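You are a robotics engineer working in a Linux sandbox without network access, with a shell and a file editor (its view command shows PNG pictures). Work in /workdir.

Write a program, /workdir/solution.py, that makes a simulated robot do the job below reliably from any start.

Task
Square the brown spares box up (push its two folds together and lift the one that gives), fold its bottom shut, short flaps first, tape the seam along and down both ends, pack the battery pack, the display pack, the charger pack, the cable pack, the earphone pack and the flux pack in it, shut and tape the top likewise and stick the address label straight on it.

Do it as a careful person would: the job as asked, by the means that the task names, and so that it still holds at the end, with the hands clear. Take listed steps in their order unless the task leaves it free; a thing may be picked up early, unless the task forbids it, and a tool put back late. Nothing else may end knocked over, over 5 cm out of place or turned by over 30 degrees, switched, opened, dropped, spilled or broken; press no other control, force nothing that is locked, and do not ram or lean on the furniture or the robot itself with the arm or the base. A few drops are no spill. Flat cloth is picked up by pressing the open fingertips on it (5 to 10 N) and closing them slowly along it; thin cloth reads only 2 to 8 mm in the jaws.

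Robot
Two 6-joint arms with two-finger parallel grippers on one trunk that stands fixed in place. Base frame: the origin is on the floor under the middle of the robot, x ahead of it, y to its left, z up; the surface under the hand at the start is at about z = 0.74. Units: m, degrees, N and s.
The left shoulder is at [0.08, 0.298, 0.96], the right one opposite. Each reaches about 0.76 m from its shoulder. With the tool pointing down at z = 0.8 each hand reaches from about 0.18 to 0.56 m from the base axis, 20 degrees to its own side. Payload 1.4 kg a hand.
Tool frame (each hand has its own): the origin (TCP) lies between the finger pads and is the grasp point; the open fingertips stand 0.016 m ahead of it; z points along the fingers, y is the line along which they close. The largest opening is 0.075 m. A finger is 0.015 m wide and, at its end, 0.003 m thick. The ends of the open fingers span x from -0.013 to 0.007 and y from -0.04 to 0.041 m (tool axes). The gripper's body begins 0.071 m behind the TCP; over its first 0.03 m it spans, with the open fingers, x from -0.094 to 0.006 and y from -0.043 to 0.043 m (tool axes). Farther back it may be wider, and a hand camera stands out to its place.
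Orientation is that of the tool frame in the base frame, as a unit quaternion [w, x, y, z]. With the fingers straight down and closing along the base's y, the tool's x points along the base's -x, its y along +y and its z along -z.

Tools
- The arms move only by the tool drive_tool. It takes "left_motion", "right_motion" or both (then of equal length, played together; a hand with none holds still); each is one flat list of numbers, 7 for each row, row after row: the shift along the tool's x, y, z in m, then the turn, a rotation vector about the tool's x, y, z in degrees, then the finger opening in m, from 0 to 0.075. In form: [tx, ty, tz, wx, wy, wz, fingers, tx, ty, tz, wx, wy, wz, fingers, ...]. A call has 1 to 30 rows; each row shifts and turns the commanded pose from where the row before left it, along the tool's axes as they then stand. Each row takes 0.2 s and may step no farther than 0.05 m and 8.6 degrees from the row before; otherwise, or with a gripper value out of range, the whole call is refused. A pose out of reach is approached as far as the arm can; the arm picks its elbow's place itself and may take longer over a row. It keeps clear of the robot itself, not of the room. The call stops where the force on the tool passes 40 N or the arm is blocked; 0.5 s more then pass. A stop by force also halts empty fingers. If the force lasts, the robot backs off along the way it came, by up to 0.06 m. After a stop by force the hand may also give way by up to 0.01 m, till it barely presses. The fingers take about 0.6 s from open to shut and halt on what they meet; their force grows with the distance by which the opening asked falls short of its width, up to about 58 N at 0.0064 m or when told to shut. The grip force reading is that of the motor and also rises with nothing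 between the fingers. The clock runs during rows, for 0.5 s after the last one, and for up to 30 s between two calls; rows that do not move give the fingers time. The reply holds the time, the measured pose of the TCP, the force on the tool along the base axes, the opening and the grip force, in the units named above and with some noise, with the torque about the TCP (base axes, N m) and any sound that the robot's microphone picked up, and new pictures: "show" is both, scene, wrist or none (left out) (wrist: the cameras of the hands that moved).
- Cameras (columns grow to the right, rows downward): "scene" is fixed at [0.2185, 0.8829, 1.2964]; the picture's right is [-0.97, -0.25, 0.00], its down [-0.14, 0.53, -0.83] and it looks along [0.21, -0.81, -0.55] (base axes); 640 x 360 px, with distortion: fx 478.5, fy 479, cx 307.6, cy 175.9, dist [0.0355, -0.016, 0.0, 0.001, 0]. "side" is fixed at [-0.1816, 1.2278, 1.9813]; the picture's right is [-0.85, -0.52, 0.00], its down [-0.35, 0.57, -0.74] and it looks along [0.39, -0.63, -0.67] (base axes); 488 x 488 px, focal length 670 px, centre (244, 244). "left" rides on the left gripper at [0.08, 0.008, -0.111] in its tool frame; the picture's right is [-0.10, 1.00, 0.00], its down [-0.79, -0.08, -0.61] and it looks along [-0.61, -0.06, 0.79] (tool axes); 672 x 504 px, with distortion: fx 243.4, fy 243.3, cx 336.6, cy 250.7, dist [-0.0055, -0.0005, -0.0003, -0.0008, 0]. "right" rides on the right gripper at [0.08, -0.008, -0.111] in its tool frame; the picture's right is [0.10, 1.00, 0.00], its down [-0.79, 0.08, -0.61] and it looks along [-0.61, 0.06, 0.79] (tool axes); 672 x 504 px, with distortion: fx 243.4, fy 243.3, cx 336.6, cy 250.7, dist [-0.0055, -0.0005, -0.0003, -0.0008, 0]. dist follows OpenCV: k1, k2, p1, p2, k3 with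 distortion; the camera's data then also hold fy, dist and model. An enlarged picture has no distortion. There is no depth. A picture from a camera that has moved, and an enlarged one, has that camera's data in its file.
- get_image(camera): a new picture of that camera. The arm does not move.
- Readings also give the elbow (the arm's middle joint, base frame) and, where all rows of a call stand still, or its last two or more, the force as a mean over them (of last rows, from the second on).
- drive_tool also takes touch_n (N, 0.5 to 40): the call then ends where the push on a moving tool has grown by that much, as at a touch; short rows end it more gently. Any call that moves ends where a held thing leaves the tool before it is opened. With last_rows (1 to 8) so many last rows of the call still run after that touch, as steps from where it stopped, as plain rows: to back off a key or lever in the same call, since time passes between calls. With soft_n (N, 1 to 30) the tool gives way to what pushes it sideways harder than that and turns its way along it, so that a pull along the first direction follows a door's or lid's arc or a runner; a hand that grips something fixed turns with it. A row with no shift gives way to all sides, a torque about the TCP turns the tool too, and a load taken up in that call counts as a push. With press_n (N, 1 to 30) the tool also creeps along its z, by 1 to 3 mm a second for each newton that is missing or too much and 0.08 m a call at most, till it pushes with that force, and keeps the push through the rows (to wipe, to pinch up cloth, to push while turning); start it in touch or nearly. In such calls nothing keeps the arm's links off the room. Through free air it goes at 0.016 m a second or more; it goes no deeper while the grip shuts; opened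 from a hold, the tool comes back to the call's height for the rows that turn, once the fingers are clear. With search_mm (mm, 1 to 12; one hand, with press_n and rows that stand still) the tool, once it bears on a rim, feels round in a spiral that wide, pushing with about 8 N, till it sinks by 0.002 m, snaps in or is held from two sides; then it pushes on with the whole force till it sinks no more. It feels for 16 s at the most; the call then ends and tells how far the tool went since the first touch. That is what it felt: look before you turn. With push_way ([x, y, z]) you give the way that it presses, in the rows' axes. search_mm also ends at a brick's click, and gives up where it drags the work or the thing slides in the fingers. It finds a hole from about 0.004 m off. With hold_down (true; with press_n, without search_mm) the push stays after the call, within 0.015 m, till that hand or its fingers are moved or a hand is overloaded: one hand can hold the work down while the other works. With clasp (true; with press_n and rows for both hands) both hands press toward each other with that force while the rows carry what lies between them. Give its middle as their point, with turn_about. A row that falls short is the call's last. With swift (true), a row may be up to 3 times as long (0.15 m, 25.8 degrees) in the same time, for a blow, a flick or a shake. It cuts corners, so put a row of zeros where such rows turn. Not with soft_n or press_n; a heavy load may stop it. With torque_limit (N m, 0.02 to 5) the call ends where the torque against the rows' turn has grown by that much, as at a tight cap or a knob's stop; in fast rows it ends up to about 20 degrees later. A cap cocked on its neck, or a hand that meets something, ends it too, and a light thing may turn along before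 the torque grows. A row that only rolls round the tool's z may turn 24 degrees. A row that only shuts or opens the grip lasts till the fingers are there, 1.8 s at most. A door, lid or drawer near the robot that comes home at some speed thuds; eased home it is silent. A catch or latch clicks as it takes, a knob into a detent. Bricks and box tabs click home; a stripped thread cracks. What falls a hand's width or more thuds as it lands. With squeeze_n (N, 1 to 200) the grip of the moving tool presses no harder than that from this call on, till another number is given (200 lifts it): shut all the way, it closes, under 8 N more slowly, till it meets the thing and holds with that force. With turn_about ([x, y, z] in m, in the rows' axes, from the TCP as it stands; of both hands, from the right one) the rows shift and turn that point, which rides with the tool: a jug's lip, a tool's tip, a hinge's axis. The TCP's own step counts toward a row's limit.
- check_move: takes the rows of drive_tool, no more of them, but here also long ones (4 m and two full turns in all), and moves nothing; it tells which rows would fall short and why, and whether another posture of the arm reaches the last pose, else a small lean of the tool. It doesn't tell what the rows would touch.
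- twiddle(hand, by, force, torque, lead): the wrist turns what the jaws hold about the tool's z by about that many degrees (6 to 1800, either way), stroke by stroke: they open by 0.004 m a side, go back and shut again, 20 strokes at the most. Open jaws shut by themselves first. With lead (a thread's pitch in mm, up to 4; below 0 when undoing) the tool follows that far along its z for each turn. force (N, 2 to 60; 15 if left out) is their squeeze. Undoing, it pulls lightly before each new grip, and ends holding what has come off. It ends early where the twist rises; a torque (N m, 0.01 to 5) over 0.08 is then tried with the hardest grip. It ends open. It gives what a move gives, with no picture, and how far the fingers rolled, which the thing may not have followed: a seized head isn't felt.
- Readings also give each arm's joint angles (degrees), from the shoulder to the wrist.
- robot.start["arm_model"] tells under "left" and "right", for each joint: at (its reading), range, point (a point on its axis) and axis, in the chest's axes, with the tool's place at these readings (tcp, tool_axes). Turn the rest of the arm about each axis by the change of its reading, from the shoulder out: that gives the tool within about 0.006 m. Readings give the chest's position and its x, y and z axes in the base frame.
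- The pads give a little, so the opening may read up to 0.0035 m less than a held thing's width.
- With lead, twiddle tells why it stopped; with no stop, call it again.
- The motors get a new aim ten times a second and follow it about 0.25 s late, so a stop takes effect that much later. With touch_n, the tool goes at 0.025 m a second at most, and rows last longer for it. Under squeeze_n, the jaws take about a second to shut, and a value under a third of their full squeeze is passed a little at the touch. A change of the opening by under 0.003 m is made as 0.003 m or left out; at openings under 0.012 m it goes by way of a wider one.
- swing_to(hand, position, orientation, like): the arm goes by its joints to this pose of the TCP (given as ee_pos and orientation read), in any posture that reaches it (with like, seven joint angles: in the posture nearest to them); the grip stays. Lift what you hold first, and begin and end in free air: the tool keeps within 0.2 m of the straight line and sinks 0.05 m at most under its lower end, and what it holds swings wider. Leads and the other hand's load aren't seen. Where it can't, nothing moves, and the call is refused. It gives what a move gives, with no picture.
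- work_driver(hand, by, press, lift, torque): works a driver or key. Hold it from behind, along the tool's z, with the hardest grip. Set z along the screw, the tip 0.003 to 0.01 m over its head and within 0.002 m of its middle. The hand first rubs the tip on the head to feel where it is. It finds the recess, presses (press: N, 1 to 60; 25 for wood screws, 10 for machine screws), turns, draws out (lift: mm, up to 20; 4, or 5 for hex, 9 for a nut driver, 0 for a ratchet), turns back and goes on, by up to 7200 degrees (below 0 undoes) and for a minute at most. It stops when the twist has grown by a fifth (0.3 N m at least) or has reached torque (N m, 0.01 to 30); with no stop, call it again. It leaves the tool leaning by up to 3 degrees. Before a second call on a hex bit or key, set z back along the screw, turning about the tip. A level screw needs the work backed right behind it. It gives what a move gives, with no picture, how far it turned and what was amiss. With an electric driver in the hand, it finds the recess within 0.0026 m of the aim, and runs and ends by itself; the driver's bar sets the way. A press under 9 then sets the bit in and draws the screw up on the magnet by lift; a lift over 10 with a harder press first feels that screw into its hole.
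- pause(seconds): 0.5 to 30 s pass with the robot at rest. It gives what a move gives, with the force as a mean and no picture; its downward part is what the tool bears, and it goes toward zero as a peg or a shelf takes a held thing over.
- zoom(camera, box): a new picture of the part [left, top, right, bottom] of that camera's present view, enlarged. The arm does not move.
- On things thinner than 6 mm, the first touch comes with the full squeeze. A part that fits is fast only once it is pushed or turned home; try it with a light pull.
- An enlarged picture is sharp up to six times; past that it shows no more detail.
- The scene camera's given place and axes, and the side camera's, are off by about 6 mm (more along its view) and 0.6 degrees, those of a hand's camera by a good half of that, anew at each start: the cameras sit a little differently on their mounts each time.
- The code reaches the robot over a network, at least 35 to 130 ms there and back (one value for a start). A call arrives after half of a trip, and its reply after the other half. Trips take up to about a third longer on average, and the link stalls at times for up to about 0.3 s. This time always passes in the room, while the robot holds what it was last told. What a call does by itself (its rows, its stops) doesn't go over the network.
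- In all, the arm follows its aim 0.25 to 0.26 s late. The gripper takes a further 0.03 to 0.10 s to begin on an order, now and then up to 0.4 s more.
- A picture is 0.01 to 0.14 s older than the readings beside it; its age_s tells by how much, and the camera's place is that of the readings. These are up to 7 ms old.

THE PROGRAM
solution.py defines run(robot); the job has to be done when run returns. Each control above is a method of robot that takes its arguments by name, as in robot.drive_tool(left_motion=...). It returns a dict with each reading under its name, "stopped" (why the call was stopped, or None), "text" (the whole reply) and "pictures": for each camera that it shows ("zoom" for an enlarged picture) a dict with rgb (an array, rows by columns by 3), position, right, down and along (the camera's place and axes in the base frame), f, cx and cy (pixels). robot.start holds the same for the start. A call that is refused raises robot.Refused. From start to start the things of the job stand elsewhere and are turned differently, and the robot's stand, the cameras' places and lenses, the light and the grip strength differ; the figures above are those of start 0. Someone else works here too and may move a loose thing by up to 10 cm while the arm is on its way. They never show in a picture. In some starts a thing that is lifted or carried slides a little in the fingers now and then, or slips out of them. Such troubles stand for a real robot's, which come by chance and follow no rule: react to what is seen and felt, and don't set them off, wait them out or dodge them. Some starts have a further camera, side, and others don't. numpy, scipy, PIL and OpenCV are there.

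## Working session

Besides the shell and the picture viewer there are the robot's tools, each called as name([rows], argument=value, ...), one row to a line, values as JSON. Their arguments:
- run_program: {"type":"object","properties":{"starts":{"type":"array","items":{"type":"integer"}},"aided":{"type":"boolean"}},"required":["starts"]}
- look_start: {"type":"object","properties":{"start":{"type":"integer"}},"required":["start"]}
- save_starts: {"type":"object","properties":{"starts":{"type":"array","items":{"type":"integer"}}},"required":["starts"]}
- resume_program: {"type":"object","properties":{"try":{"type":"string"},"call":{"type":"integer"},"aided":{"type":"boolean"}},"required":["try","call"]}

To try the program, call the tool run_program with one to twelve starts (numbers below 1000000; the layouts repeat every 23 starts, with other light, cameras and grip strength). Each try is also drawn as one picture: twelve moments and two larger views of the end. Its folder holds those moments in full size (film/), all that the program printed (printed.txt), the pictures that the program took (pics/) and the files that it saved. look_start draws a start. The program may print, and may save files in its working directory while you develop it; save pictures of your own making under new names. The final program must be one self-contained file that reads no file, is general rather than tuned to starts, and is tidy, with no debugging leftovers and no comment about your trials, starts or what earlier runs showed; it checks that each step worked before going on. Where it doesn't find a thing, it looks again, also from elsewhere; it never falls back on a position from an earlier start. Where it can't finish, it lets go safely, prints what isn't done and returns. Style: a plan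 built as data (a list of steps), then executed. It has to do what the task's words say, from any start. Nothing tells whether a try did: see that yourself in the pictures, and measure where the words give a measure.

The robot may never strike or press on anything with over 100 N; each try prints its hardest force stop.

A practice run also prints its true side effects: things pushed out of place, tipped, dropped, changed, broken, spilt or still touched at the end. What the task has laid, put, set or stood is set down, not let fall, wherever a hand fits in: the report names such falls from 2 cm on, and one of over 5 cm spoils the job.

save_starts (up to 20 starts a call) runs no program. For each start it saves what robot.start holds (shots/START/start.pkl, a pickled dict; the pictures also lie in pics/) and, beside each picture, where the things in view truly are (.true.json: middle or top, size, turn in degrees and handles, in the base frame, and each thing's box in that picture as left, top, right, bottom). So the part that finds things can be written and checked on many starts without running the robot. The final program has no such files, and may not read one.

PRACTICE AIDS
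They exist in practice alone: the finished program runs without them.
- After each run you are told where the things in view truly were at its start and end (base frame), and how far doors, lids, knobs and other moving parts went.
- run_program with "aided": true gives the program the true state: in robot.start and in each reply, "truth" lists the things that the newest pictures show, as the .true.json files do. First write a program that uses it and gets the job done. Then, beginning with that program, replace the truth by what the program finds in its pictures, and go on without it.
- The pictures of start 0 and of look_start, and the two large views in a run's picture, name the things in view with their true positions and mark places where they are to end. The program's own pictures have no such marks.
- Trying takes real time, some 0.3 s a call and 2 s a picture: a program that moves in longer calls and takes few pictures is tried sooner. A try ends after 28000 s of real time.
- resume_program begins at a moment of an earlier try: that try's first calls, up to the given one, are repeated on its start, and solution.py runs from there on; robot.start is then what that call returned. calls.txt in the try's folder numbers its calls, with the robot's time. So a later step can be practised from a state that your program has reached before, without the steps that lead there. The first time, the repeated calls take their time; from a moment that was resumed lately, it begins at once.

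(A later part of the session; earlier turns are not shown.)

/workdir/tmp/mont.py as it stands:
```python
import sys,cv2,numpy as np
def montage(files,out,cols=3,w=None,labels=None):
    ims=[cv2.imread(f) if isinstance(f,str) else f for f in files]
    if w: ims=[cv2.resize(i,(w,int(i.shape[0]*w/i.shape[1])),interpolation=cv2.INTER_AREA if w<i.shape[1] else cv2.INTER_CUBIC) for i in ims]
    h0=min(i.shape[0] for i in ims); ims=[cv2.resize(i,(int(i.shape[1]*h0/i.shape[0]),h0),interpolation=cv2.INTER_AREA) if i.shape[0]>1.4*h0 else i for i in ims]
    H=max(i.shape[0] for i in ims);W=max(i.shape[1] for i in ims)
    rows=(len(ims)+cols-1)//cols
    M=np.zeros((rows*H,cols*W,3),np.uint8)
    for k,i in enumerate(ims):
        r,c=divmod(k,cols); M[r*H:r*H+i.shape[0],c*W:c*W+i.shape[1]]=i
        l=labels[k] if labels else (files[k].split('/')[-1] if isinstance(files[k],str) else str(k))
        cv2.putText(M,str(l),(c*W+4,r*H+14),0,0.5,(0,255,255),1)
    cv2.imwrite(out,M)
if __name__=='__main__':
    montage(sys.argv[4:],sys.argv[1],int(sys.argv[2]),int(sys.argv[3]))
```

```bash
cd /workdir && ls && ls exp src tmp runs | head -150
```

```text
exp
mk.py
mk.sh
pics
runs
shots
solution.py
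src
start0
tmp
exp:
cal.py
e1.py
e10.py
e11.py
e12.py
e13.py
e14.py
e15.py
e16.py
e17.py
e18.py
e19.py
e2.py
e20.py
e21.py
e22.py
e23.py
e24.py
e25.py
e3.py
e4.py
e5.py
e6.py
e7.py
e8.py
e9.py
h.py

runs:
003_start19
004_start12
005_start12
006_start12
007_start12
008_start12
009_start12
010_start16
011_start0
011_start13
012_start16
013_start16
014_start16
015_start16
016_start16
017_start13
018_start13
019_start12
020_start12
021_start12
021_start16
022_start12
023_start12
024_start12
025_start12
026_start12
027_start12
028_start12
029_start12
030_start12
031_start12
032_start12
033_start12
034_start12
035_start12
036_start12
037_start12
038_start12
039_start12
040_start12
041_start12

src:
base0.py
ctl0.py
kin.py

tmp:
a.py
hm.py
k.py
k2.py
k3.py
k4.py
m.png
m.py
m1.png
m2.png
mont.py
ov.py
vis.py
```

```bash
cd /workdir && cat src/kin.py src/ctl0.py
```

```text
import numpy as np, cv2, json, pickle
from scipy.spatial.transform import Rotation as Rot
np.set_printoptions(suppress=True,precision=4,linewidth=220)
def V(*a): return np.array(a,float)
def unit(v): v=np.asarray(v,float); return v/np.linalg.norm(v)
def quat2R(q): return Rot.from_quat([q[1],q[2],q[3],q[0]]).as_matrix()
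def expm(v): return cv2.Rodrigues(np.radians(np.asarray(v,float)))[0]
def rot(axis,deg): return expm(unit(axis)*deg)
def rvec(R): return np.degrees(Rot.from_matrix(R).as_rotvec())
def cross(a,b): return V(a[1]*b[2]-a[2]*b[1],a[2]*b[0]-a[0]*b[2],a[0]*b[1]-a[1]*b[0])
def frame(z,x):
    z=unit(z); x=np.array(x,float); x=unit(x-z*(x@z))
    return np.column_stack([x,cross(z,x),z])
def az(a): return V(np.cos(np.radians(a)),np.sin(np.radians(a)),0)
def sind(a): return np.sin(np.radians(a))
def cosd(a): return np.cos(np.radians(a))
X,Y,Z=np.eye(3)
DOWN=frame(-Z,-X)
SIDE={'left':1.0,'right':-1.0}
LO=V(-148,-88,2,-88,2,-118); HI=V(173,118,175,88,178,118)
LINKS=[V(0.02,0,0),V(0,0,0.264),V(0.245,0,0.06),V(0.074,0,0),V(0,0,0),V(0.1663,0,-0.044)]
REST=V(0,0,90,0,90,0)
def chain(h,q):
    """joint points, joint axes and the tool pose for six joint readings"""
    s=-SIDE[h]; p=V(0.06,0.3*SIDE[h],0.96); R=np.eye(3); pts=[]; axes=[]
    for axis,a,link in zip((s*Z,Y,Y,Y,-s*Z,s*X),q-REST,LINKS):
        pts.append(p); axes.append(R@axis); R=R@expm(axis*a); p=p+R@link
    return np.array(pts),np.array(axes),p,R@np.array([[0,0,1],[0,1,0],[-1,0,0.]])
def fk(h,q): return chain(h,q)[2:]
def ik(h,p,R):
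    """joint readings and the least margin to a limit in degrees (negative: out of reach)"""
    s=-SIDE[h]
    W=p-0.1663*R[:,2]-0.044*R[:,0]-V(0.06,0.3*SIDE[h],0.96)
    a=np.arctan2(W[1],W[0]); e=V(np.cos(a),np.sin(a),0); n=V(-e[1],e[0],0)
    z=R[:,2]; pitch=np.arctan2(-z[2],z@e); yaw=np.arcsin(np.clip(z@n,-1,1))
    r=np.hypot(W[0],W[1])-0.02-0.074*np.cos(pitch); v=W[2]+0.074*np.sin(pitch)
    l1,l2=0.264,np.hypot(0.245,0.06); d=np.hypot(r,v)
    over=d-(l1+l2-0.002); d=np.clip(d,0.03,l1+l2-0.002)
    q2=np.pi/2-np.arctan2(v,r)-np.arccos(np.clip((l1*l1+d*d-l2*l2)/(2*l1*d),-1,1))
    q3=np.pi-np.arccos(np.clip((l1*l1+l2*l2-d*d)/(2*l1*l2),-1,1))+np.arctan2(0.06,0.245)
    q4=pitch-q2-(q3-np.pi/2)
    u=e*np.cos(pitch)-Z*np.sin(pitch); up=cross(u,n)
    roll=np.arctan2(-R[:,0]@cross(z,up),-R[:,0]@up)
    q=np.degrees([s*a,q2,q3,q4,np.pi/2-s*yaw,s*roll]); q[3]=(q[3]+180)%360-180
    return q,min((q-LO).min(),(HI-q).min(),-over*1000)
def six(q7): return np.delete(np.array(q7,float),2)
def torques(h,q,point,force):
    """joint torques of a force that acts on the tool at a point (tool frame)"""
    pts,axes,p,R=chain(h,q)
    return np.einsum('ij,ij->i',axes,np.cross(p+R@point-pts,force))
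BAND=V(0.25,1.0,0.8,1.12,1.05,0.75)
STIFF=np.radians(1)*V(80,80,80,10,10,10)
TIP=V(0,0,0.016)
class B:
    def __init__(s,robot):
        s.r=robot; s.last=robot.start; s.T={}; s.n=0; s.pics=[]
        s.load={h:None for h in SIDE}
        if RESUME:
            st=RESUME; s.n=st['n']; s.g=st['g']; s.T=st['T']; s.fixed=st['fixed']; s.last=st['last']
            s.aim={h:np.array(q) for h,q in st['aim'].items()}; s.want={h:np.array(q) for h,q in st['want'].items()}
            s.load={h:l and (l[0],np.array(l[1])) for h,l in st['load'].items()}
        else:
            s.fixed={c:{k:(v.tolist() if hasattr(v,'tolist') else v) for k,v in P.items() if k!='rgb'} for c,P in robot.start['pictures'].items()}
            s.aim={h:s.q(h) for h in SIDE}; s.want={h:s.q(h) for h in SIDE}; s.g={h:0.075 for h in SIDE}
        s.note(robot.start)
    def save(s):
        with open('state.jsonl','a') as f: f.write(json.dumps(dict(n=s.n,g=s.g,aim={h:q.tolist() for h,q in s.aim.items()},want={h:q.tolist() for h,q in s.want.items()},load={h:l and (l[0],l[1].tolist()) for h,l in s.load.items()},T=s.T,fixed=s.fixed,last={k:v for k,v in s.last.items() if k not in('pictures','text','truth','arm_model')}))+'\n')
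    def note(s,r):
        for t in r.get('truth',[]) or []: s.T[t['name'].replace('brown spares ','')]=t
    def q(s,h): return ik(h,np.array(s.last[h+'_ee_pos']),quat2R(s.last[h+'_orientation']))[0]*0.5+0.5*six(s.last[h+'_joint angles'])
    def pose(s,h): return fk(h,s.q(h))
    def goal(s,h): return fk(h,s.want[h])
    def rep(s,tag,hs=('left','right')):
        for h in hs:
            p,R=s.pose(h); cp,cR=s.goal(h)
            print(f"[{s.n}] {tag} {h[0]} tip={(p+R@TIP).round(3)} e={((p-cp)*1000).round(0)} re={rvec(R@cR.T).round(0)} F={s.last[h+'_force']} g={s.last[h+'_grip_width']}")
    def call(s,name,**a):
        s.n+=1; r=getattr(s.r,name)(**a); s.note(r)
        if 'left_ee_pos' in r: s.last=r
        if name!='zoom':
            ex=[l for l in r['text'].split('\n') if not l.startswith(('left','right','chest','clock','taken','stops so far','heard'))]
            if ex: print('   TEXT',ex)
        for c,P in (r.get('pictures') or {}).items():
            cam=a.get('camera',c)
            with open('shots.pkl','ab') as f: pickle.dump(dict(P,cam=cam,n=s.n,q={h:s.q(h) for h in SIDE},aim=dict(s.aim),g={h:s.last[h+'_grip_width'] for h in SIDE},truth=r.get('truth')),f)
        s.save()
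        return r
    def zoom(s,cam,p,half):
        if cam in SIDE:
            t,R=s.pose(cam); sg=SIDE[cam]
            P=dict(position=t+R@V(0.08,0.008*sg,-0.111),right=R@V(-0.1*sg,1,0),down=R@V(-0.79,-0.08*sg,-0.61),along=R@V(-0.61,-0.06*sg,0.79),f=243.4,cx=336.6,cy=250.7); w,hh=672,504
        else: P={k:np.array(v) for k,v in s.fixed[cam].items()}; hh,w=(360,640) if cam=='scene' else (488,488)
        d=np.array(p)-P['position']; z=d@P['along']; u=P['cx']+P['f']*(d@P['right'])/z; v=P['cy']+P['f']*(d@P['down'])/z
        a=min(max(P['f']*half/z,w/12),w/2-1); b=a*hh/w
        u=np.clip(u,a,w-a); v=np.clip(v,b,hh-b)
        return s.call('zoom',camera=cam,box=[int(u-a),int(v-b),int(u+a),int(v+b)])
    def move(s,step=0.03,turn=7,show=None,n=None,push={},**goals):
        N=1
        for h,(p,R,*g) in goals.items():
            p0,R0=s.goal(h)
            N=max(N,int(np.ceil(np.linalg.norm(np.array(p)-p0)/step)),int(np.ceil(np.linalg.norm(rvec(R0.T@R))/turn)))
        if n: N=n
        paths={}
        for h,(p,R,*g) in goals.items():
            p0,R0=s.goal(h); rv=rvec(R0.T@R)
            paths[h]=[(p0+(np.array(p)-p0)*k/N,R0@expm(rv*k/N),g[0] if g else s.g[h]) for k in range(1,N+1)]
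        return s.play(paths,show,push)
    def play(s,paths,show=None,push={}):
        J={}
        for h,P in paths.items():
            sol=[ik(h,p,R) for p,R,*_ in P]; m=[x[1] for x in sol]
            if min(m)<0: print('   REACH',h,np.argmin(m),len(m),round(min(m)),sol[np.argmin(m)][0].round(0))
            J[h]=[(x[0],w[2],w[3] if len(w)>3 else push.get(h)) for x,w in zip(sol,P)]
        return s.joints(J,show)
    def swing(s,show=None,**goals):
        N=max(int(np.abs(q-s.want[h]).max()/6)+1 for h,q in goals.items())
        return s.joints({h:[(s.want[h]+(q-s.want[h])*k/N,s.g[h],None) for k in range(1,N+1)] for h,q in goals.items()},show)
    def joints(s,J,show=None,**kw):
        A={}
        for h,P in J.items():
            at=s.q(h); lead=None; A[h]=[]
            for q,g,f in P:
                ff=np.zeros(6)
                if s.load[h]: ff+=torques(h,q,s.load[h][1],s.load[h][0]*Z)/STIFF
                if f is not None: ff+=torques(h,q,f[0],f[1])/STIFF
                go=np.abs(q-at)>0.08
                lead=np.where(go,BAND*0.95*np.sign(q-at),0 if lead is None else lead); at=np.where(go,q,at)
                A[h].append((np.clip(q+lead+ff,LO+0.3,HI-0.3),g))
            s.want[h]=P[-1][0]
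        return s.send(A,show,**kw)
    def send(s,A,show=None,**kw):
        rows={h:[] for h in A}; aims={h:[] for h in A}; prev=dict(s.aim)
        for k in range(len(next(iter(A.values())))):
            m=1
            for h in A:
                (p0,R0),(p,R)=fk(h,prev[h]),fk(h,A[h][k][0])
                m=max(m,int(np.linalg.norm(p-p0)/0.045)+1,int(np.linalg.norm(rvec(R0.T@R))/8)+1)
            for h in A:
                q0=prev[h]
                for i in range(1,m+1):
                    q=q0+(A[h][k][0]-q0)*i/m; (p0,R0),(p,R)=fk(h,prev[h]),fk(h,q)
                    rows[h].append([*(R0.T@(p-p0)),*rvec(R0.T@R),A[h][k][1]]); aims[h].append(q); prev[h]=q
        N=len(next(iter(rows.values())))
        for i in range(0,N,30):
            a=dict(kw)
            for h in A:
                a[h+'_motion']=[float(v) for r in rows[h][i:i+30] for v in r]; s.aim[h]=aims[h][i:i+30][-1]; s.g[h]=rows[h][i:i+30][-1][6]
            if show and i+30>=N: a['show']=show
            s.call('drive_tool',**a)
            if s.last['stopped']:
                print('   STOP',s.last['stopped'])
                for h in SIDE: s.aim[h]=s.q(h); s.want[h]=s.q(h)
                s.save(); break
        return s.last
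    def grip(s,h,g,show=None,**kw): return s.send({h:[(s.aim[h],g)]*2},show,**kw)
    def trim(s,*hs,show=None):
        """feeds the remaining joint errors back"""
        A={}
        for h in hs:
            e=s.want[h]-s.q(h); A[h]=[(s.aim[h]+e,s.g[h])]*2
        return s.send(A,show)
def tipP(t,R): return t-R@TIP,R
def boxrep(b,cam='scene'):
    old=b.T; b.T={}
    b.call('get_image',camera=cam); T=b.T; b.T={**old,**T}
    t=T.get('box',{}); N={k.replace('back','kack'):v['now'] for k,v in T.items() if 'now' in v}
    th=[v if 'kack' not in k else round(180-v,1) for k,v in N.items() if 'wall' in k]
    print('   box',t.get('centre'),t.get('yaw'),t.get('tilt'),'th',th[:1],' '.join(f"{''.join(w[0] for w in k.split()[1:3]).upper()}={v:.0f}" for k,v in sorted(N.items()) if 'flap' in k and abs(v)>2))
ROLLER=V(0.1415,-0.0505,0)
def grasp(beta,gx=-0.07,flip=False):
    z=V(sind(beta),0,-cosd(beta)); x=V(-cosd(beta),0,-sind(beta))
    return V(gx,-0.018,-0.009),frame(z,-x if flip else x)
def gunR(d,n):
    gx=-Z*cosd(n)+d*sind(n); gy=-Z*sind(n)-d*cosd(n)
    return np.column_stack([gx,gy,cross(gx,gy)])
def tool(G,roller,Rg): return roller+Rg@(G[0]-ROLLER),Rg@G[1]
```

```bash
cd /workdir && cat exp/h.py exp/e25.py mk.py
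```

```text
def look(b,pic=False):
    b.T={k:v for k,v in b.T.items() if not k.startswith('box')}; b.call('get_image',camera='side'); T=dict(b.T); boxrep(b); b.T={**T,**b.T}
    t=b.T.get('box inside')
    if t: print('   inside',t['top'],t['yaw'])
def tip(b,h): p,R=b.pose(h); return p+R@TIP
def boxpose(b,hinge=0.909):
    t=b.T['box inside']; c=V(*t['top']); c[2]=hinge; u=az(t['yaw']); u*=-np.sign(u[1]); return c,u,cross(Z,u)
def clasp(b,m,u,gap,F=0,**k):
    v=cross(Z,u); H=lambda s: frame(s*u*0.6-0.75*Z+0.33*v,-v)
    b.move(left=(*tipP(m-(0.1135+gap)*u,H(1)),0),right=(*tipP(m+(0.1135+gap)*u,H(-1)),0),push=dict(left=(TIP,F*u),right=(TIP,-F*u)),**k)
GF=grasp(0,-0.05,True); RT=GF[1].T@(ROLLER-GF[0])
def gunrep(b,tag,c,u,cam='scene'):
    v=cross(Z,u); m,M=b.pose('right'); Rg=M@GF[1].T; r=m+M@RT-c
    old=b.T.pop('red tape gun',None); b.call('get_image',camera=cam); t=b.T.get('red tape gun'); s=''
    if t:
        hd=V(*t['handles'][0]); g=V(*t['centre']); pc=m+Rg@(-GF[0]); ph=m+Rg@(V(-0.094,-0.018,0)-GF[0])
        s=f" centre err {((g-pc)@np.column_stack([u,v,Z])*1000).round()} handle err {((hd-ph)@np.column_stack([u,v,Z])*1000).round()}"
    F=V(*b.last['right_force']); bx=b.T['box']; 
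    print(f"[{b.n}] {tag} roller uvz={(V(r@u,r@v,r[2])*1000).round()} n={np.degrees(np.arctan2(-Rg[2,1],-Rg[2,0])):.0f} Fuvz={V(F@u,F@v,F[2]).round(0)}{s} box {bx['centre']} {bx['yaw']} {bx['tilt']}",' '.join(f"{k[4].upper()}={t['now']:.0f}" for k,t in b.T.items() if k.startswith(('box front','box back')) and 'flap' in k and t['now']>5))
def lookat(b,h,cam,target,half=0.1,roll=0):
    """places the camera at cam, with the target in the clear upper part of the view"""
    a=unit(target-cam); side=unit(cross(Z,a)); 
    z=rot(side,-62)@a; R=frame(z,-cross(z,side)); 
    if R[2,0]>0: R=frame(z,cross(z,side))
    p=cam-R@V(0.08,0,-0.111); q,m=ik(h,p,R); print('lookat',q.round(),round(m)); b.swing(**{h:q}); b.zoom(h,target,half)
def compliance(h,q,point):
    J=np.array([torques(h,q,point,e) for e in np.eye(3)]); return np.radians(J/STIFF@J.T)
class Roll:
    """closed-loop roller: place along the path and sideways held by an adapted force, a set force along the normal"""
    def __init__(s,b,c,u): s.b=b; s.c=c; s.u=u; s.v=cross(Z,u); s.T=0; s.S=0; s.log=[]
    def at(s):
        m,M=s.b.pose('right'); r=m+M@RT-s.c; return V(r@s.u,r@s.v,r[2])
    def world(s,a): return a[0]*s.u+a[1]*s.v+a[2]*Z
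    def step(s,p,a,n,N,gain=0.6,free=False,rows=1):
        """p: place (u,v,z); a: the normal's angle, 0 first wall, 90 top, 180 last wall"""
        b=s.b; nr=V(cosd(a),0,sind(a)); t=V(-sind(a),0,cosd(a)); p=np.array(p,float)
        if not free: p=p+nr*np.clip((s.at()-p)@nr,-0.012,0.012)
        F=s.world(-N*nr+s.T*t+s.S*Y)
        b.play(dict(right=[(*tool(GF,s.c+s.world(p),gunR(-s.u,n)),0,(RT,F))]*rows))
        e=p-s.at(); e-=nr*(e@nr); dF=np.linalg.solve(compliance('right',b.want['right'],RT),s.world(e))
        Fm=V(*b.last['right_force'])+V(0,0,3.6); snd=[l[7:] for l in b.last['text'].split('\n') if l.startswith('heard')]
        print(f"{b.n} a={a:.0f} n={n:.0f} at={(s.at()*1000).round()} e={e@t*1000:.0f},{e[1]*1000:.0f} N={N:.1f} T={s.T:.1f} S={s.S:.1f} Fn={Fm@s.world(nr):.0f} Ft={Fm@s.world(t):.0f}",*snd)
        s.T+=gain*dF@s.world(t); s.S+=gain*dF@s.v
        return e@t
def fit(h,t,z,x,need=8):
    """tool pose with the tips at t, leaned forward as far as the wrist needs it"""
    e=unit((t-V(0.06,0.3*SIDE[h],0))*V(1,1,0)); best=None
    for lean in np.arange(0,0.8,0.04):
        R=frame(unit(z)+lean*e,x); m=ik(h,*tipP(t,R))[1]
        if m>=need: return tipP(t,R)
        if best is None or m>best[0]: best=m,R
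    return tipP(t,best[1])
def clasp(b,m,u,gap,F=0,**k):
    v=cross(Z,u)
    b.move(left=(*fit('left',m-(0.1135+gap)*u,u*0.6-0.75*Z+0.2*v,-v),0),right=(*fit('right',m+(0.1135+gap)*u,-u*0.6-0.75*Z+0.2*v,-v),0),push=dict(left=(TIP,F*u),right=(TIP,-F*u)),**k)
def longF(c,u,s,phi,f=0,out=0,r=0.05,a=28,g=0.05):
    v=cross(Z,u); nrm=s*v*cosd(phi)+Z*sind(phi); k=np.interp(phi,[0,30,60],[1,1,0])
    t=c+s*v*(0.075-r*sind(phi))+Z*r*cosd(phi)+(0.003+out)*nrm+(-0.012 if s>0 else 0.018)*u
    F=f*(-nrm+0.17*k*s*u-0.2*k*Z)
    if s<0: return (*tipP(t,frame(-u*sind(28)-Z*cosd(28)+0.75*v,-v)),0,(TIP,F))
    R=rot(u,-a)@frame(u*sind(48)-Z*cosd(48),-u); o=V(0,np.sign(R[:,1]@v)*g/2,0.016)
    return t-R@o,R,g,(o,F)
def run(robot):
    b=B(robot); gun=b.T['red tape gun']
    c,u,v=boxpose(b,0.913); F=lambda *a,**k: longF(c,u,*a,**k)
    b.move(left=F(1,0,out=0.02,r=0.11)[:3],right=F(-1,0,out=0.02,r=0.11)[:3])
    b.move(left=F(1,0,out=0.02)[:3],right=F(-1,0,out=0.02)[:3],step=0.015); b.rep('pre')
    for ph in((0,0,5,10,17,25,32),(40,48,56,64,72,80,86,90)):
        f=lambda p: np.interp(p,[0,30,60,90],[1,7,8.5,9.5])
        b.play(dict(left=[F(1,p,f(p)) for p in ph],right=[F(-1,min(p*1.1,90),f(p)*1.05) for p in ph])); b.rep(ph[-1]); boxrep(b)
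    b.play(dict(left=[F(1,90,10,a=a) for a in(21,14,7,0)])); b.rep('level'); boxrep(b)
    p,R,g,_=F(1,90,a=0); t=tip(b,'left')
    b.move(left=tipP(t,R),n=3,push=dict(left=(TIP,-24*Z)))
    b.move(right=F(-1,90)[:3],n=2); b.move(right=F(-1,90,out=0.07)[:3]); b.rep('hold'); look(b); b.zoom('left',c,0.1)
    c,u,v=boxpose(b,0.915); H='right'; d=-u
    t=gun; g=V(*t['centre']); Rg=rot(Z,t['yaw']); p,R=g+Rg@GF[0],Rg@GF[1]
    b.move(right=(V(0.34,-0.16,1.0),frame(-Z+0.4*X,-X),0.05))
    q=ik(H,p+0.1*Z,R)[0]; b.swing(right=q); b.move(right=(p+0.03*Z,R)); b.move(right=(p-0.002*Z,R),step=0.008); b.grip(H,0); b.rep('grip',[H])
    b.load[H]=(4.8,V(0.08,0,0))
    b.move(right=(p+0.14*Z,R))
    P=lambda s,z,n: (*tool(GF,c+s*u+z*Z,gunR(d,n)),0)
    b.swing(right=ik(H,*P(0.19,0.0,0)[:2])[0]); b.move(right=P(0.145,-0.055,0),step=0.015); gunrep(b,'near',c,u)
    r=Roll(b,c,u)
    for s in (0.14,0.135,0.13): r.step((s,0,-0.055),0,0,0,free=True)
    for N in (2,5,8): r.step((0.12,0,-0.055),0,0,N,gain=0)
    r.T+=1
    for z in np.arange(-0.05,-0.014,0.005): r.step((0.12,0,z),0,0,8)
    gunrep(b,'',c,u)
#!/usr/bin/env python3
"""mk.py [-r RUN CALL] files..."""
import sys,glob,json
a=sys.argv[1:]; res=None
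if a[0]=='-r':
    d=[r for r in glob.glob('runs/*') if int(r.split('/')[1].split('_')[0])==int(a[1])][0]
    res=[s for s in map(json.loads,open(d+'/state.jsonl')) if s['n']==int(a[2])][-1]; a=a[3:]; print(d)
open('solution.py','w').write(f'RESUME={res!r}\n'+''.join(open(f).read() for f in a))
```

```bash
cd /workdir && sed -i "s/b=B(robot); gun=b.T\['red tape gun'\]/b=B(robot); gun=dict(centre=[0.376,-0.291,0.769],yaw=-82)/" exp/e25.py && ./mk.py -r 39 107 src/kin.py src/ctl0.py exp/h.py exp/e25.py && cat tmp/m.py tmp/vis.py
```

```text
runs/039_start12
#!/usr/bin/env python3
"""m.py RUN cols width [indices|all|name filters]: montage of a run's pictures (after the start's)"""
import sys,glob,os
sys.path.insert(0,'/workdir/tmp')
from mont import montage
if os.path.exists('tmp/m.png'): os.remove('tmp/m.png')
run=sys.argv[1]
runs=sorted(glob.glob('runs/*'),key=lambda r:int(r.split('/')[1].split('_')[0]))
d=runs[int(run)] if run.startswith('-') else [r for r in runs if int(r.split('/')[1].split('_')[0])==int(run)][0]
F=[f for f in sorted(glob.glob(d+'/pics/*.png')) if not os.path.basename(f).startswith('000')]
sel=sys.argv[4:]
if sel and sel[0]=='film': 
    F=sorted(glob.glob(d+'/film/*.png')); sel=sel[1:]
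elif sel and sel[0]=='own':
    F=sorted(f for f in glob.glob(d+'/*.png')+glob.glob(d+'/*.jpg') if 'film' not in f); sel=sel[1:]
out=[]
for s in sel or ['all']:
    if s=='all': out+=F
    elif ':' in s: a,b=s.split(':'); out+=F[int(a) if a else None:int(b) if b else None]
    elif s.lstrip('-').isdigit(): out.append(F[int(s)])
    else: out+=[f for f in F if s in os.path.basename(f)]
print(d,len(F),len(out))
montage(out,'tmp/m.png',int(sys.argv[2]),int(sys.argv[3]),[f'{F.index(f)}:{os.path.basename(f)[:-4]}' for f in out])
exec(open('/workdir/src/kin.py').read())
def load(f):
    P=json.load(open(f.replace('.png','.json'))); P={k:(np.array(v) if isinstance(v,list) else v) for k,v in P.items()}
    P['bgr']=cv2.imread(f); P['rgb']=P['bgr'][...,::-1].copy(); return P
def proj(P,X):
    d=np.asarray(X)-P['position']; z=d@P['along']; x=d@P['right']/z; y=d@P['down']/z
    if 'dist' in P:
        k1,k2,p1,p2,k3=P['dist']; r2=x*x+y*y; k=1+k1*r2+k2*r2**2+k3*r2**3
        x,y=x*k+2*p1*x*y+p2*(r2+2*x*x),y*k+p1*(r2+2*y*y)+2*p2*x*y
    return np.stack([P['cx']+P['f']*x,P['cy']+P.get('fy',P['f'])*y],-1)
def rect(P,o,ex,ey,xr,yr,res=0.00025,grid=0.01):
    xs=np.arange(*xr,res); ys=np.arange(yr[1],yr[0],-res)
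    G=o+xs[None,:,None]*ex+ys[:,None,None]*ey; uv=proj(P,G).astype(np.float32)
    im=cv2.remap(P['bgr'],uv[...,0],uv[...,1],cv2.INTER_CUBIC)
    if grid:
        ov=im.copy()
        for x in np.arange(np.ceil(xr[0]/grid)*grid,xr[1],grid):
            u=int(round((x-xr[0])/res)); cv2.line(ov,(u,0),(u,9999),(255,255,0),1); cv2.putText(im,f'{x*1000:.0f}',(u-8,10),0,0.33,(255,0,0))
        for y in np.arange(np.ceil(yr[0]/grid)*grid,yr[1],grid):
            v=int(round((yr[1]-y)/res)); cv2.line(ov,(0,v),(9999,v),(255,255,0),1); cv2.putText(im,f'{y*1000:.0f}',(0,v+3),0,0.33,(255,0,0))
        im=cv2.addWeighted(im,0.75,ov,0.25,0)
    return im
import glob
def rundir(n,start=None):
    return [r for r in sorted(glob.glob('/workdir/runs/*')) if int(r.split('/')[-1].split('_')[0])==n and (start is None or r.endswith(f'start{start}'))][0]
def shots(n,start=None):
    out=[]
    with open(rundir(n,start)+'/shots.pkl','rb') as f:
        while True:
            try: out.append(pickle.load(f))
            except EOFError: break
    for P in out: P['bgr']=P['rgb'][...,::-1].copy()
    return out
import sys; sys.path.insert(0,'/workdir/tmp')
from mont import montage
```

resume_program(try="039_start12", call=107, aided=true)

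```text
start 12: the program ran to its end; ended at 196 s after 38 calls; force stops 0; side effects: so carton left bottom is still touched; so gun is still touched; so carton is still touched; so carton back bottom is still touched; so carton front bottom is still touched; picture: runs/042_start12/film.png
truly, at the start (base frame, m): brown spares box middle [0.317, 0.166, 0.742], turned -85.0 degrees; battery pack middle [0.385, 0.516, 0.751], turned 157.0 degrees; brown spares box inside top [0.275, 0.163, 0.818], turned -85.0 degrees; display pack middle [0.605, 0.454, 0.752], turned -148.0 degrees; charger pack middle [0.411, 0.372, 0.758], turned 83.0 degrees; cable pack middle [0.555, 0.154, 0.754], turned -22.0 degrees; earphone pack middle [0.569, 0.302, 0.755], turned 152.0 degrees; flux pack middle [0.527, 0.069, 0.756], turned 2.0 degrees; address label middle [0.509, -0.354, 0.815], turned -93.0 degrees; brown spares box left bottom flap middle [0.232, 0.194, 0.748], turned to 0.0 degrees (shut 90.0, open 0.0); brown spares box left wall middle [0.314, 0.201, 0.748], turned to 2.0 degrees (shut 90.0, open 0.0); brown spares box front bottom flap middle [0.231, 0.159, 0.742], turned to 0.0 degrees (shut 90.0, open 0.0); brown spares box left top flap middle [0.396, 0.209, 0.748], turned to 0.0 degrees (shut 90.0, open 0.0); label feeder middle [0.535, -0.355, 0.777], turned -93.0 degrees; brown spares box front top flap middle [0.403, 0.174, 0.742], turned to 0.0 degrees (shut 90.0, open 0.0); red tape gun middle [0.489, -0.195, 0.769], turned 7.0 degrees
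truly, at the end (base frame, m): brown spares box middle [0.432, -0.006, 0.864], turned -5.0 degrees; battery pack middle [0.385, 0.516, 0.751], turned 157.0 degrees; brown spares box inside top [0.439, 0.07, 0.906], turned -5.0 degrees; display pack middle [0.605, 0.454, 0.752], turned -148.0 degrees; charger pack middle [0.412, 0.375, 0.758], turned 83.0 degrees; cable pack middle [0.559, 0.211, 0.754], turned -23.0 degrees; earphone pack middle [0.569, 0.302, 0.755], turned 152.0 degrees; flux pack middle [0.525, 0.163, 0.756], turned -23.0 degrees; brown spares box left bottom flap middle [0.364, 0.076, 0.889], turned to 119.3 degrees (shut 90.0, open 0.0); brown spares box left wall middle [0.331, 0.08, 0.863], turned to 87.8 degrees (shut 90.0, open 0.0); red tape gun middle [0.604, 0.037, 1.04], turned 16.0 degrees; brown spares box front bottom flap middle [0.43, -0.018, 0.948], turned to -18.3 degrees (shut 90.0, open 0.0); brown spares box back bottom flap middle [0.448, 0.108, 0.912], turned to 90.7 degrees (shut 90.0, open 0.0); brown spares box back wall middle [0.452, 0.146, 0.864], turned to 92.2 degrees (shut 90.0, open 0.0); brown spares box right bottom flap middle [0.516, 0.064, 0.901], turned to 101.5 degrees (shut 90.0, open 0.0); brown spares box left top flap middle [0.332, 0.081, 0.781], turned to 1.2 degrees (shut 90.0, open 0.0)
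truly, parts that move: brown spares box left bottom flap turns from 90 (shut) to 0 (open) degrees: 0 at the start, 0 to 119.3 on the way, 119.3 at the end; brown spares box left wall turns from 90 (shut) to 0 (open) degrees: 2 at the start, 2 to 88.8 on the way, 87.8 at the end; brown spares box front bottom flap turns from 90 (shut) to 0 (open) degrees: 0 at the start, -18.3 to 11.4 on the way, -18.3 at the end; brown spares box left top flap turns from 90 (shut) to 0 (open) degrees: 0 at the start, 0 to 1.2 on the way, 1.2 at the end; brown spares box front top flap turns from 90 (shut) to 0 (open) degrees: 0 at the start, -10.7 to 0 on the way, -10.6 at the end; brown spares box right bottom flap turns from 90 (shut) to 0 (open) degrees: 92.6 at the start, 92.6 to 101.6 on the way, 101.5 at the end; brown spares box right wall turns from 90 (shut) to 0 (open) degrees: 87.4 at the start, 87.4 to 87.4 on the way, 87.4 at the end; brown spares box back bottom flap turns from 90 (shut) to 0 (open) degrees: -1.1 at the start, -1.1 to 90.8 on the way, 90.7 at the end
tip=[0.441 0.032 0.968] e=[ 7. 13. -1.] re=[ 2. -1.  2.] F=[5.9, 8.0, 6.5] g=0.051
[110] 32 r tip=[ 0.409 -0.084  0.931] e=[ -7. -21. -24.] re=[-5.  3. -2.] F=[-9.6, -10.9, 0.0] g=0.0
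   box [0.412, -0.083, 0.864] -23.0 90 th [87.4] FB=10 KB=15 LB=94 RB=93
[112] 90 l tip=[0.413 0.001 0.92 ] e=[-7.  4. -7.] re=[2. 2. 1.] F=[-1.7, 1.3, 12.6] g=0.0499
[112] 90 r tip=[ 0.426 -0.062  0.891] e=[ -3. -18. -24.] re=[-6.  2. -1.] F=[-2.2, -3.7, 6.0] g=0.0
   box [0.431, -0.052, 0.864] -17.0 90 th [87.5] FB=11 FT=-2 KB=90 LB=94 RB=93
[114] level l tip=[0.402 0.009 0.898] e=[-15.  14. -17.] re=[1. 6. 3.] F=[-3.3, 6.7, 9.3] g=0.0493
[114] level r tip=[ 0.424 -0.066  0.885] e=[ -4. -22. -30.] re=[-6.  3. -2.] F=[-2.0, -5.2, 5.9] g=0.0
   box [0.435, -0.029, 0.864] -10.0 90 th [87.4] FB=-8 FT=-4 KB=86 LB=104 RB=93
[118] hold l tip=[0.396 0.024 0.882] e=[ -6.  14. -15.] re=[3. 2. 1.] F=[6.1, -3.8, 19.0] g=0.0493
[118] hold r tip=[ 0.431 -0.044  0.982] e=[ 2. -1. -4.] re=[-0. -0. -0.] F=[0.6, 0.1, -2.4] g=0.0
   box [0.435, -0.017, 0.863] -9.0 90 th [88.1] FB=-14 FT=-11 KB=90 LB=114 RB=96
   inside [0.448, 0.059, 0.905] -9.0
[126] grip r tip=[ 0.349 -0.244  0.741] e=[-2.  0. -1.] re=[ 0.  0. -0.] F=[0.1, 1.1, 4.8] g=0.0217
[130] near roller uvz=[139.  -1. -70.] n=3 Fuvz=[11.  4. -4.] centre err [-0.  2. -1.] handle err [-7. -0. -3.] box [0.438, -0.007, 0.863] -5.0 90 B=91
131 a=0 n=0 at=[137.  -1. -65.] e=10,1 N=0.0 T=0.0 S=0.0 Fn=10 Ft=0
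132 a=0 n=0 at=[139.   0. -56.] e=1,-0 N=0.0 T=1.0 S=-0.3 Fn=10 Ft=-0
133 a=0 n=0 at=[133.   0. -59.] e=4,-0 N=0.0 T=1.1 S=-0.4 Fn=10 Ft=-0
134 a=0 n=0 at=[115.  -1. -60.] e=5,1 N=2.0 T=1.5 S=-0.6 Fn=7 Ft=-1
135 a=0 n=0 at=[112.   1. -53.] e=-2,-1 N=5.0 T=1.5 S=-0.6 Fn=13 Ft=-1
136 a=0 n=0 at=[103.   2. -53.] e=-2,-2 N=8.0 T=1.5 S=-0.6 Fn=14 Ft=0
137 a=0 n=0 at=[102.   1. -48.] e=-2,-1 N=8.0 T=2.5 S=-0.6 Fn=14 Ft=-1
138 a=0 n=0 at=[102.   1. -47.] e=2,-1 N=8.0 T=2.3 S=-0.6 Fn=10 Ft=-4
139 a=0 n=0 at=[101.  -1. -38.] e=-2,1 N=8.0 T=2.6 S=-0.9 Fn=8 Ft=-5
140 a=0 n=0 at=[102.  -0. -35.] e=-0,0 N=8.0 T=2.4 S=-0.7 Fn=7 Ft=-3
141 a=0 n=0 at=[101.  -0. -33.] e=3,0 N=8.0 T=2.3 S=-0.6 Fn=8 Ft=-4
142 a=0 n=0 at=[101.  -1. -25.] e=-0,1 N=8.0 T=2.7 S=-0.8 Fn=7 Ft=-4
143 a=0 n=0 at=[101.   0. -15.] e=-5,-0 N=8.0 T=2.6 S=-0.6 Fn=5 Ft=-2
144 a=0 n=0 at=[101.   0. -13.] e=-2,-0 N=8.0 T=2.0 S=-0.4 Fn=8 Ft=-3
[145]  roller uvz=[101.   0. -13.] n=1 Fuvz=[ 8.  1. -6.] centre err [ 4.  2. -2.] handle err [-4. -1. -4.] box [0.432, -0.006, 0.864] -5.0 90 B=91
```

```bash
cd /workdir && tmp/m.py 42 3 520 all
```

```text
runs/042_start12 9 9
```

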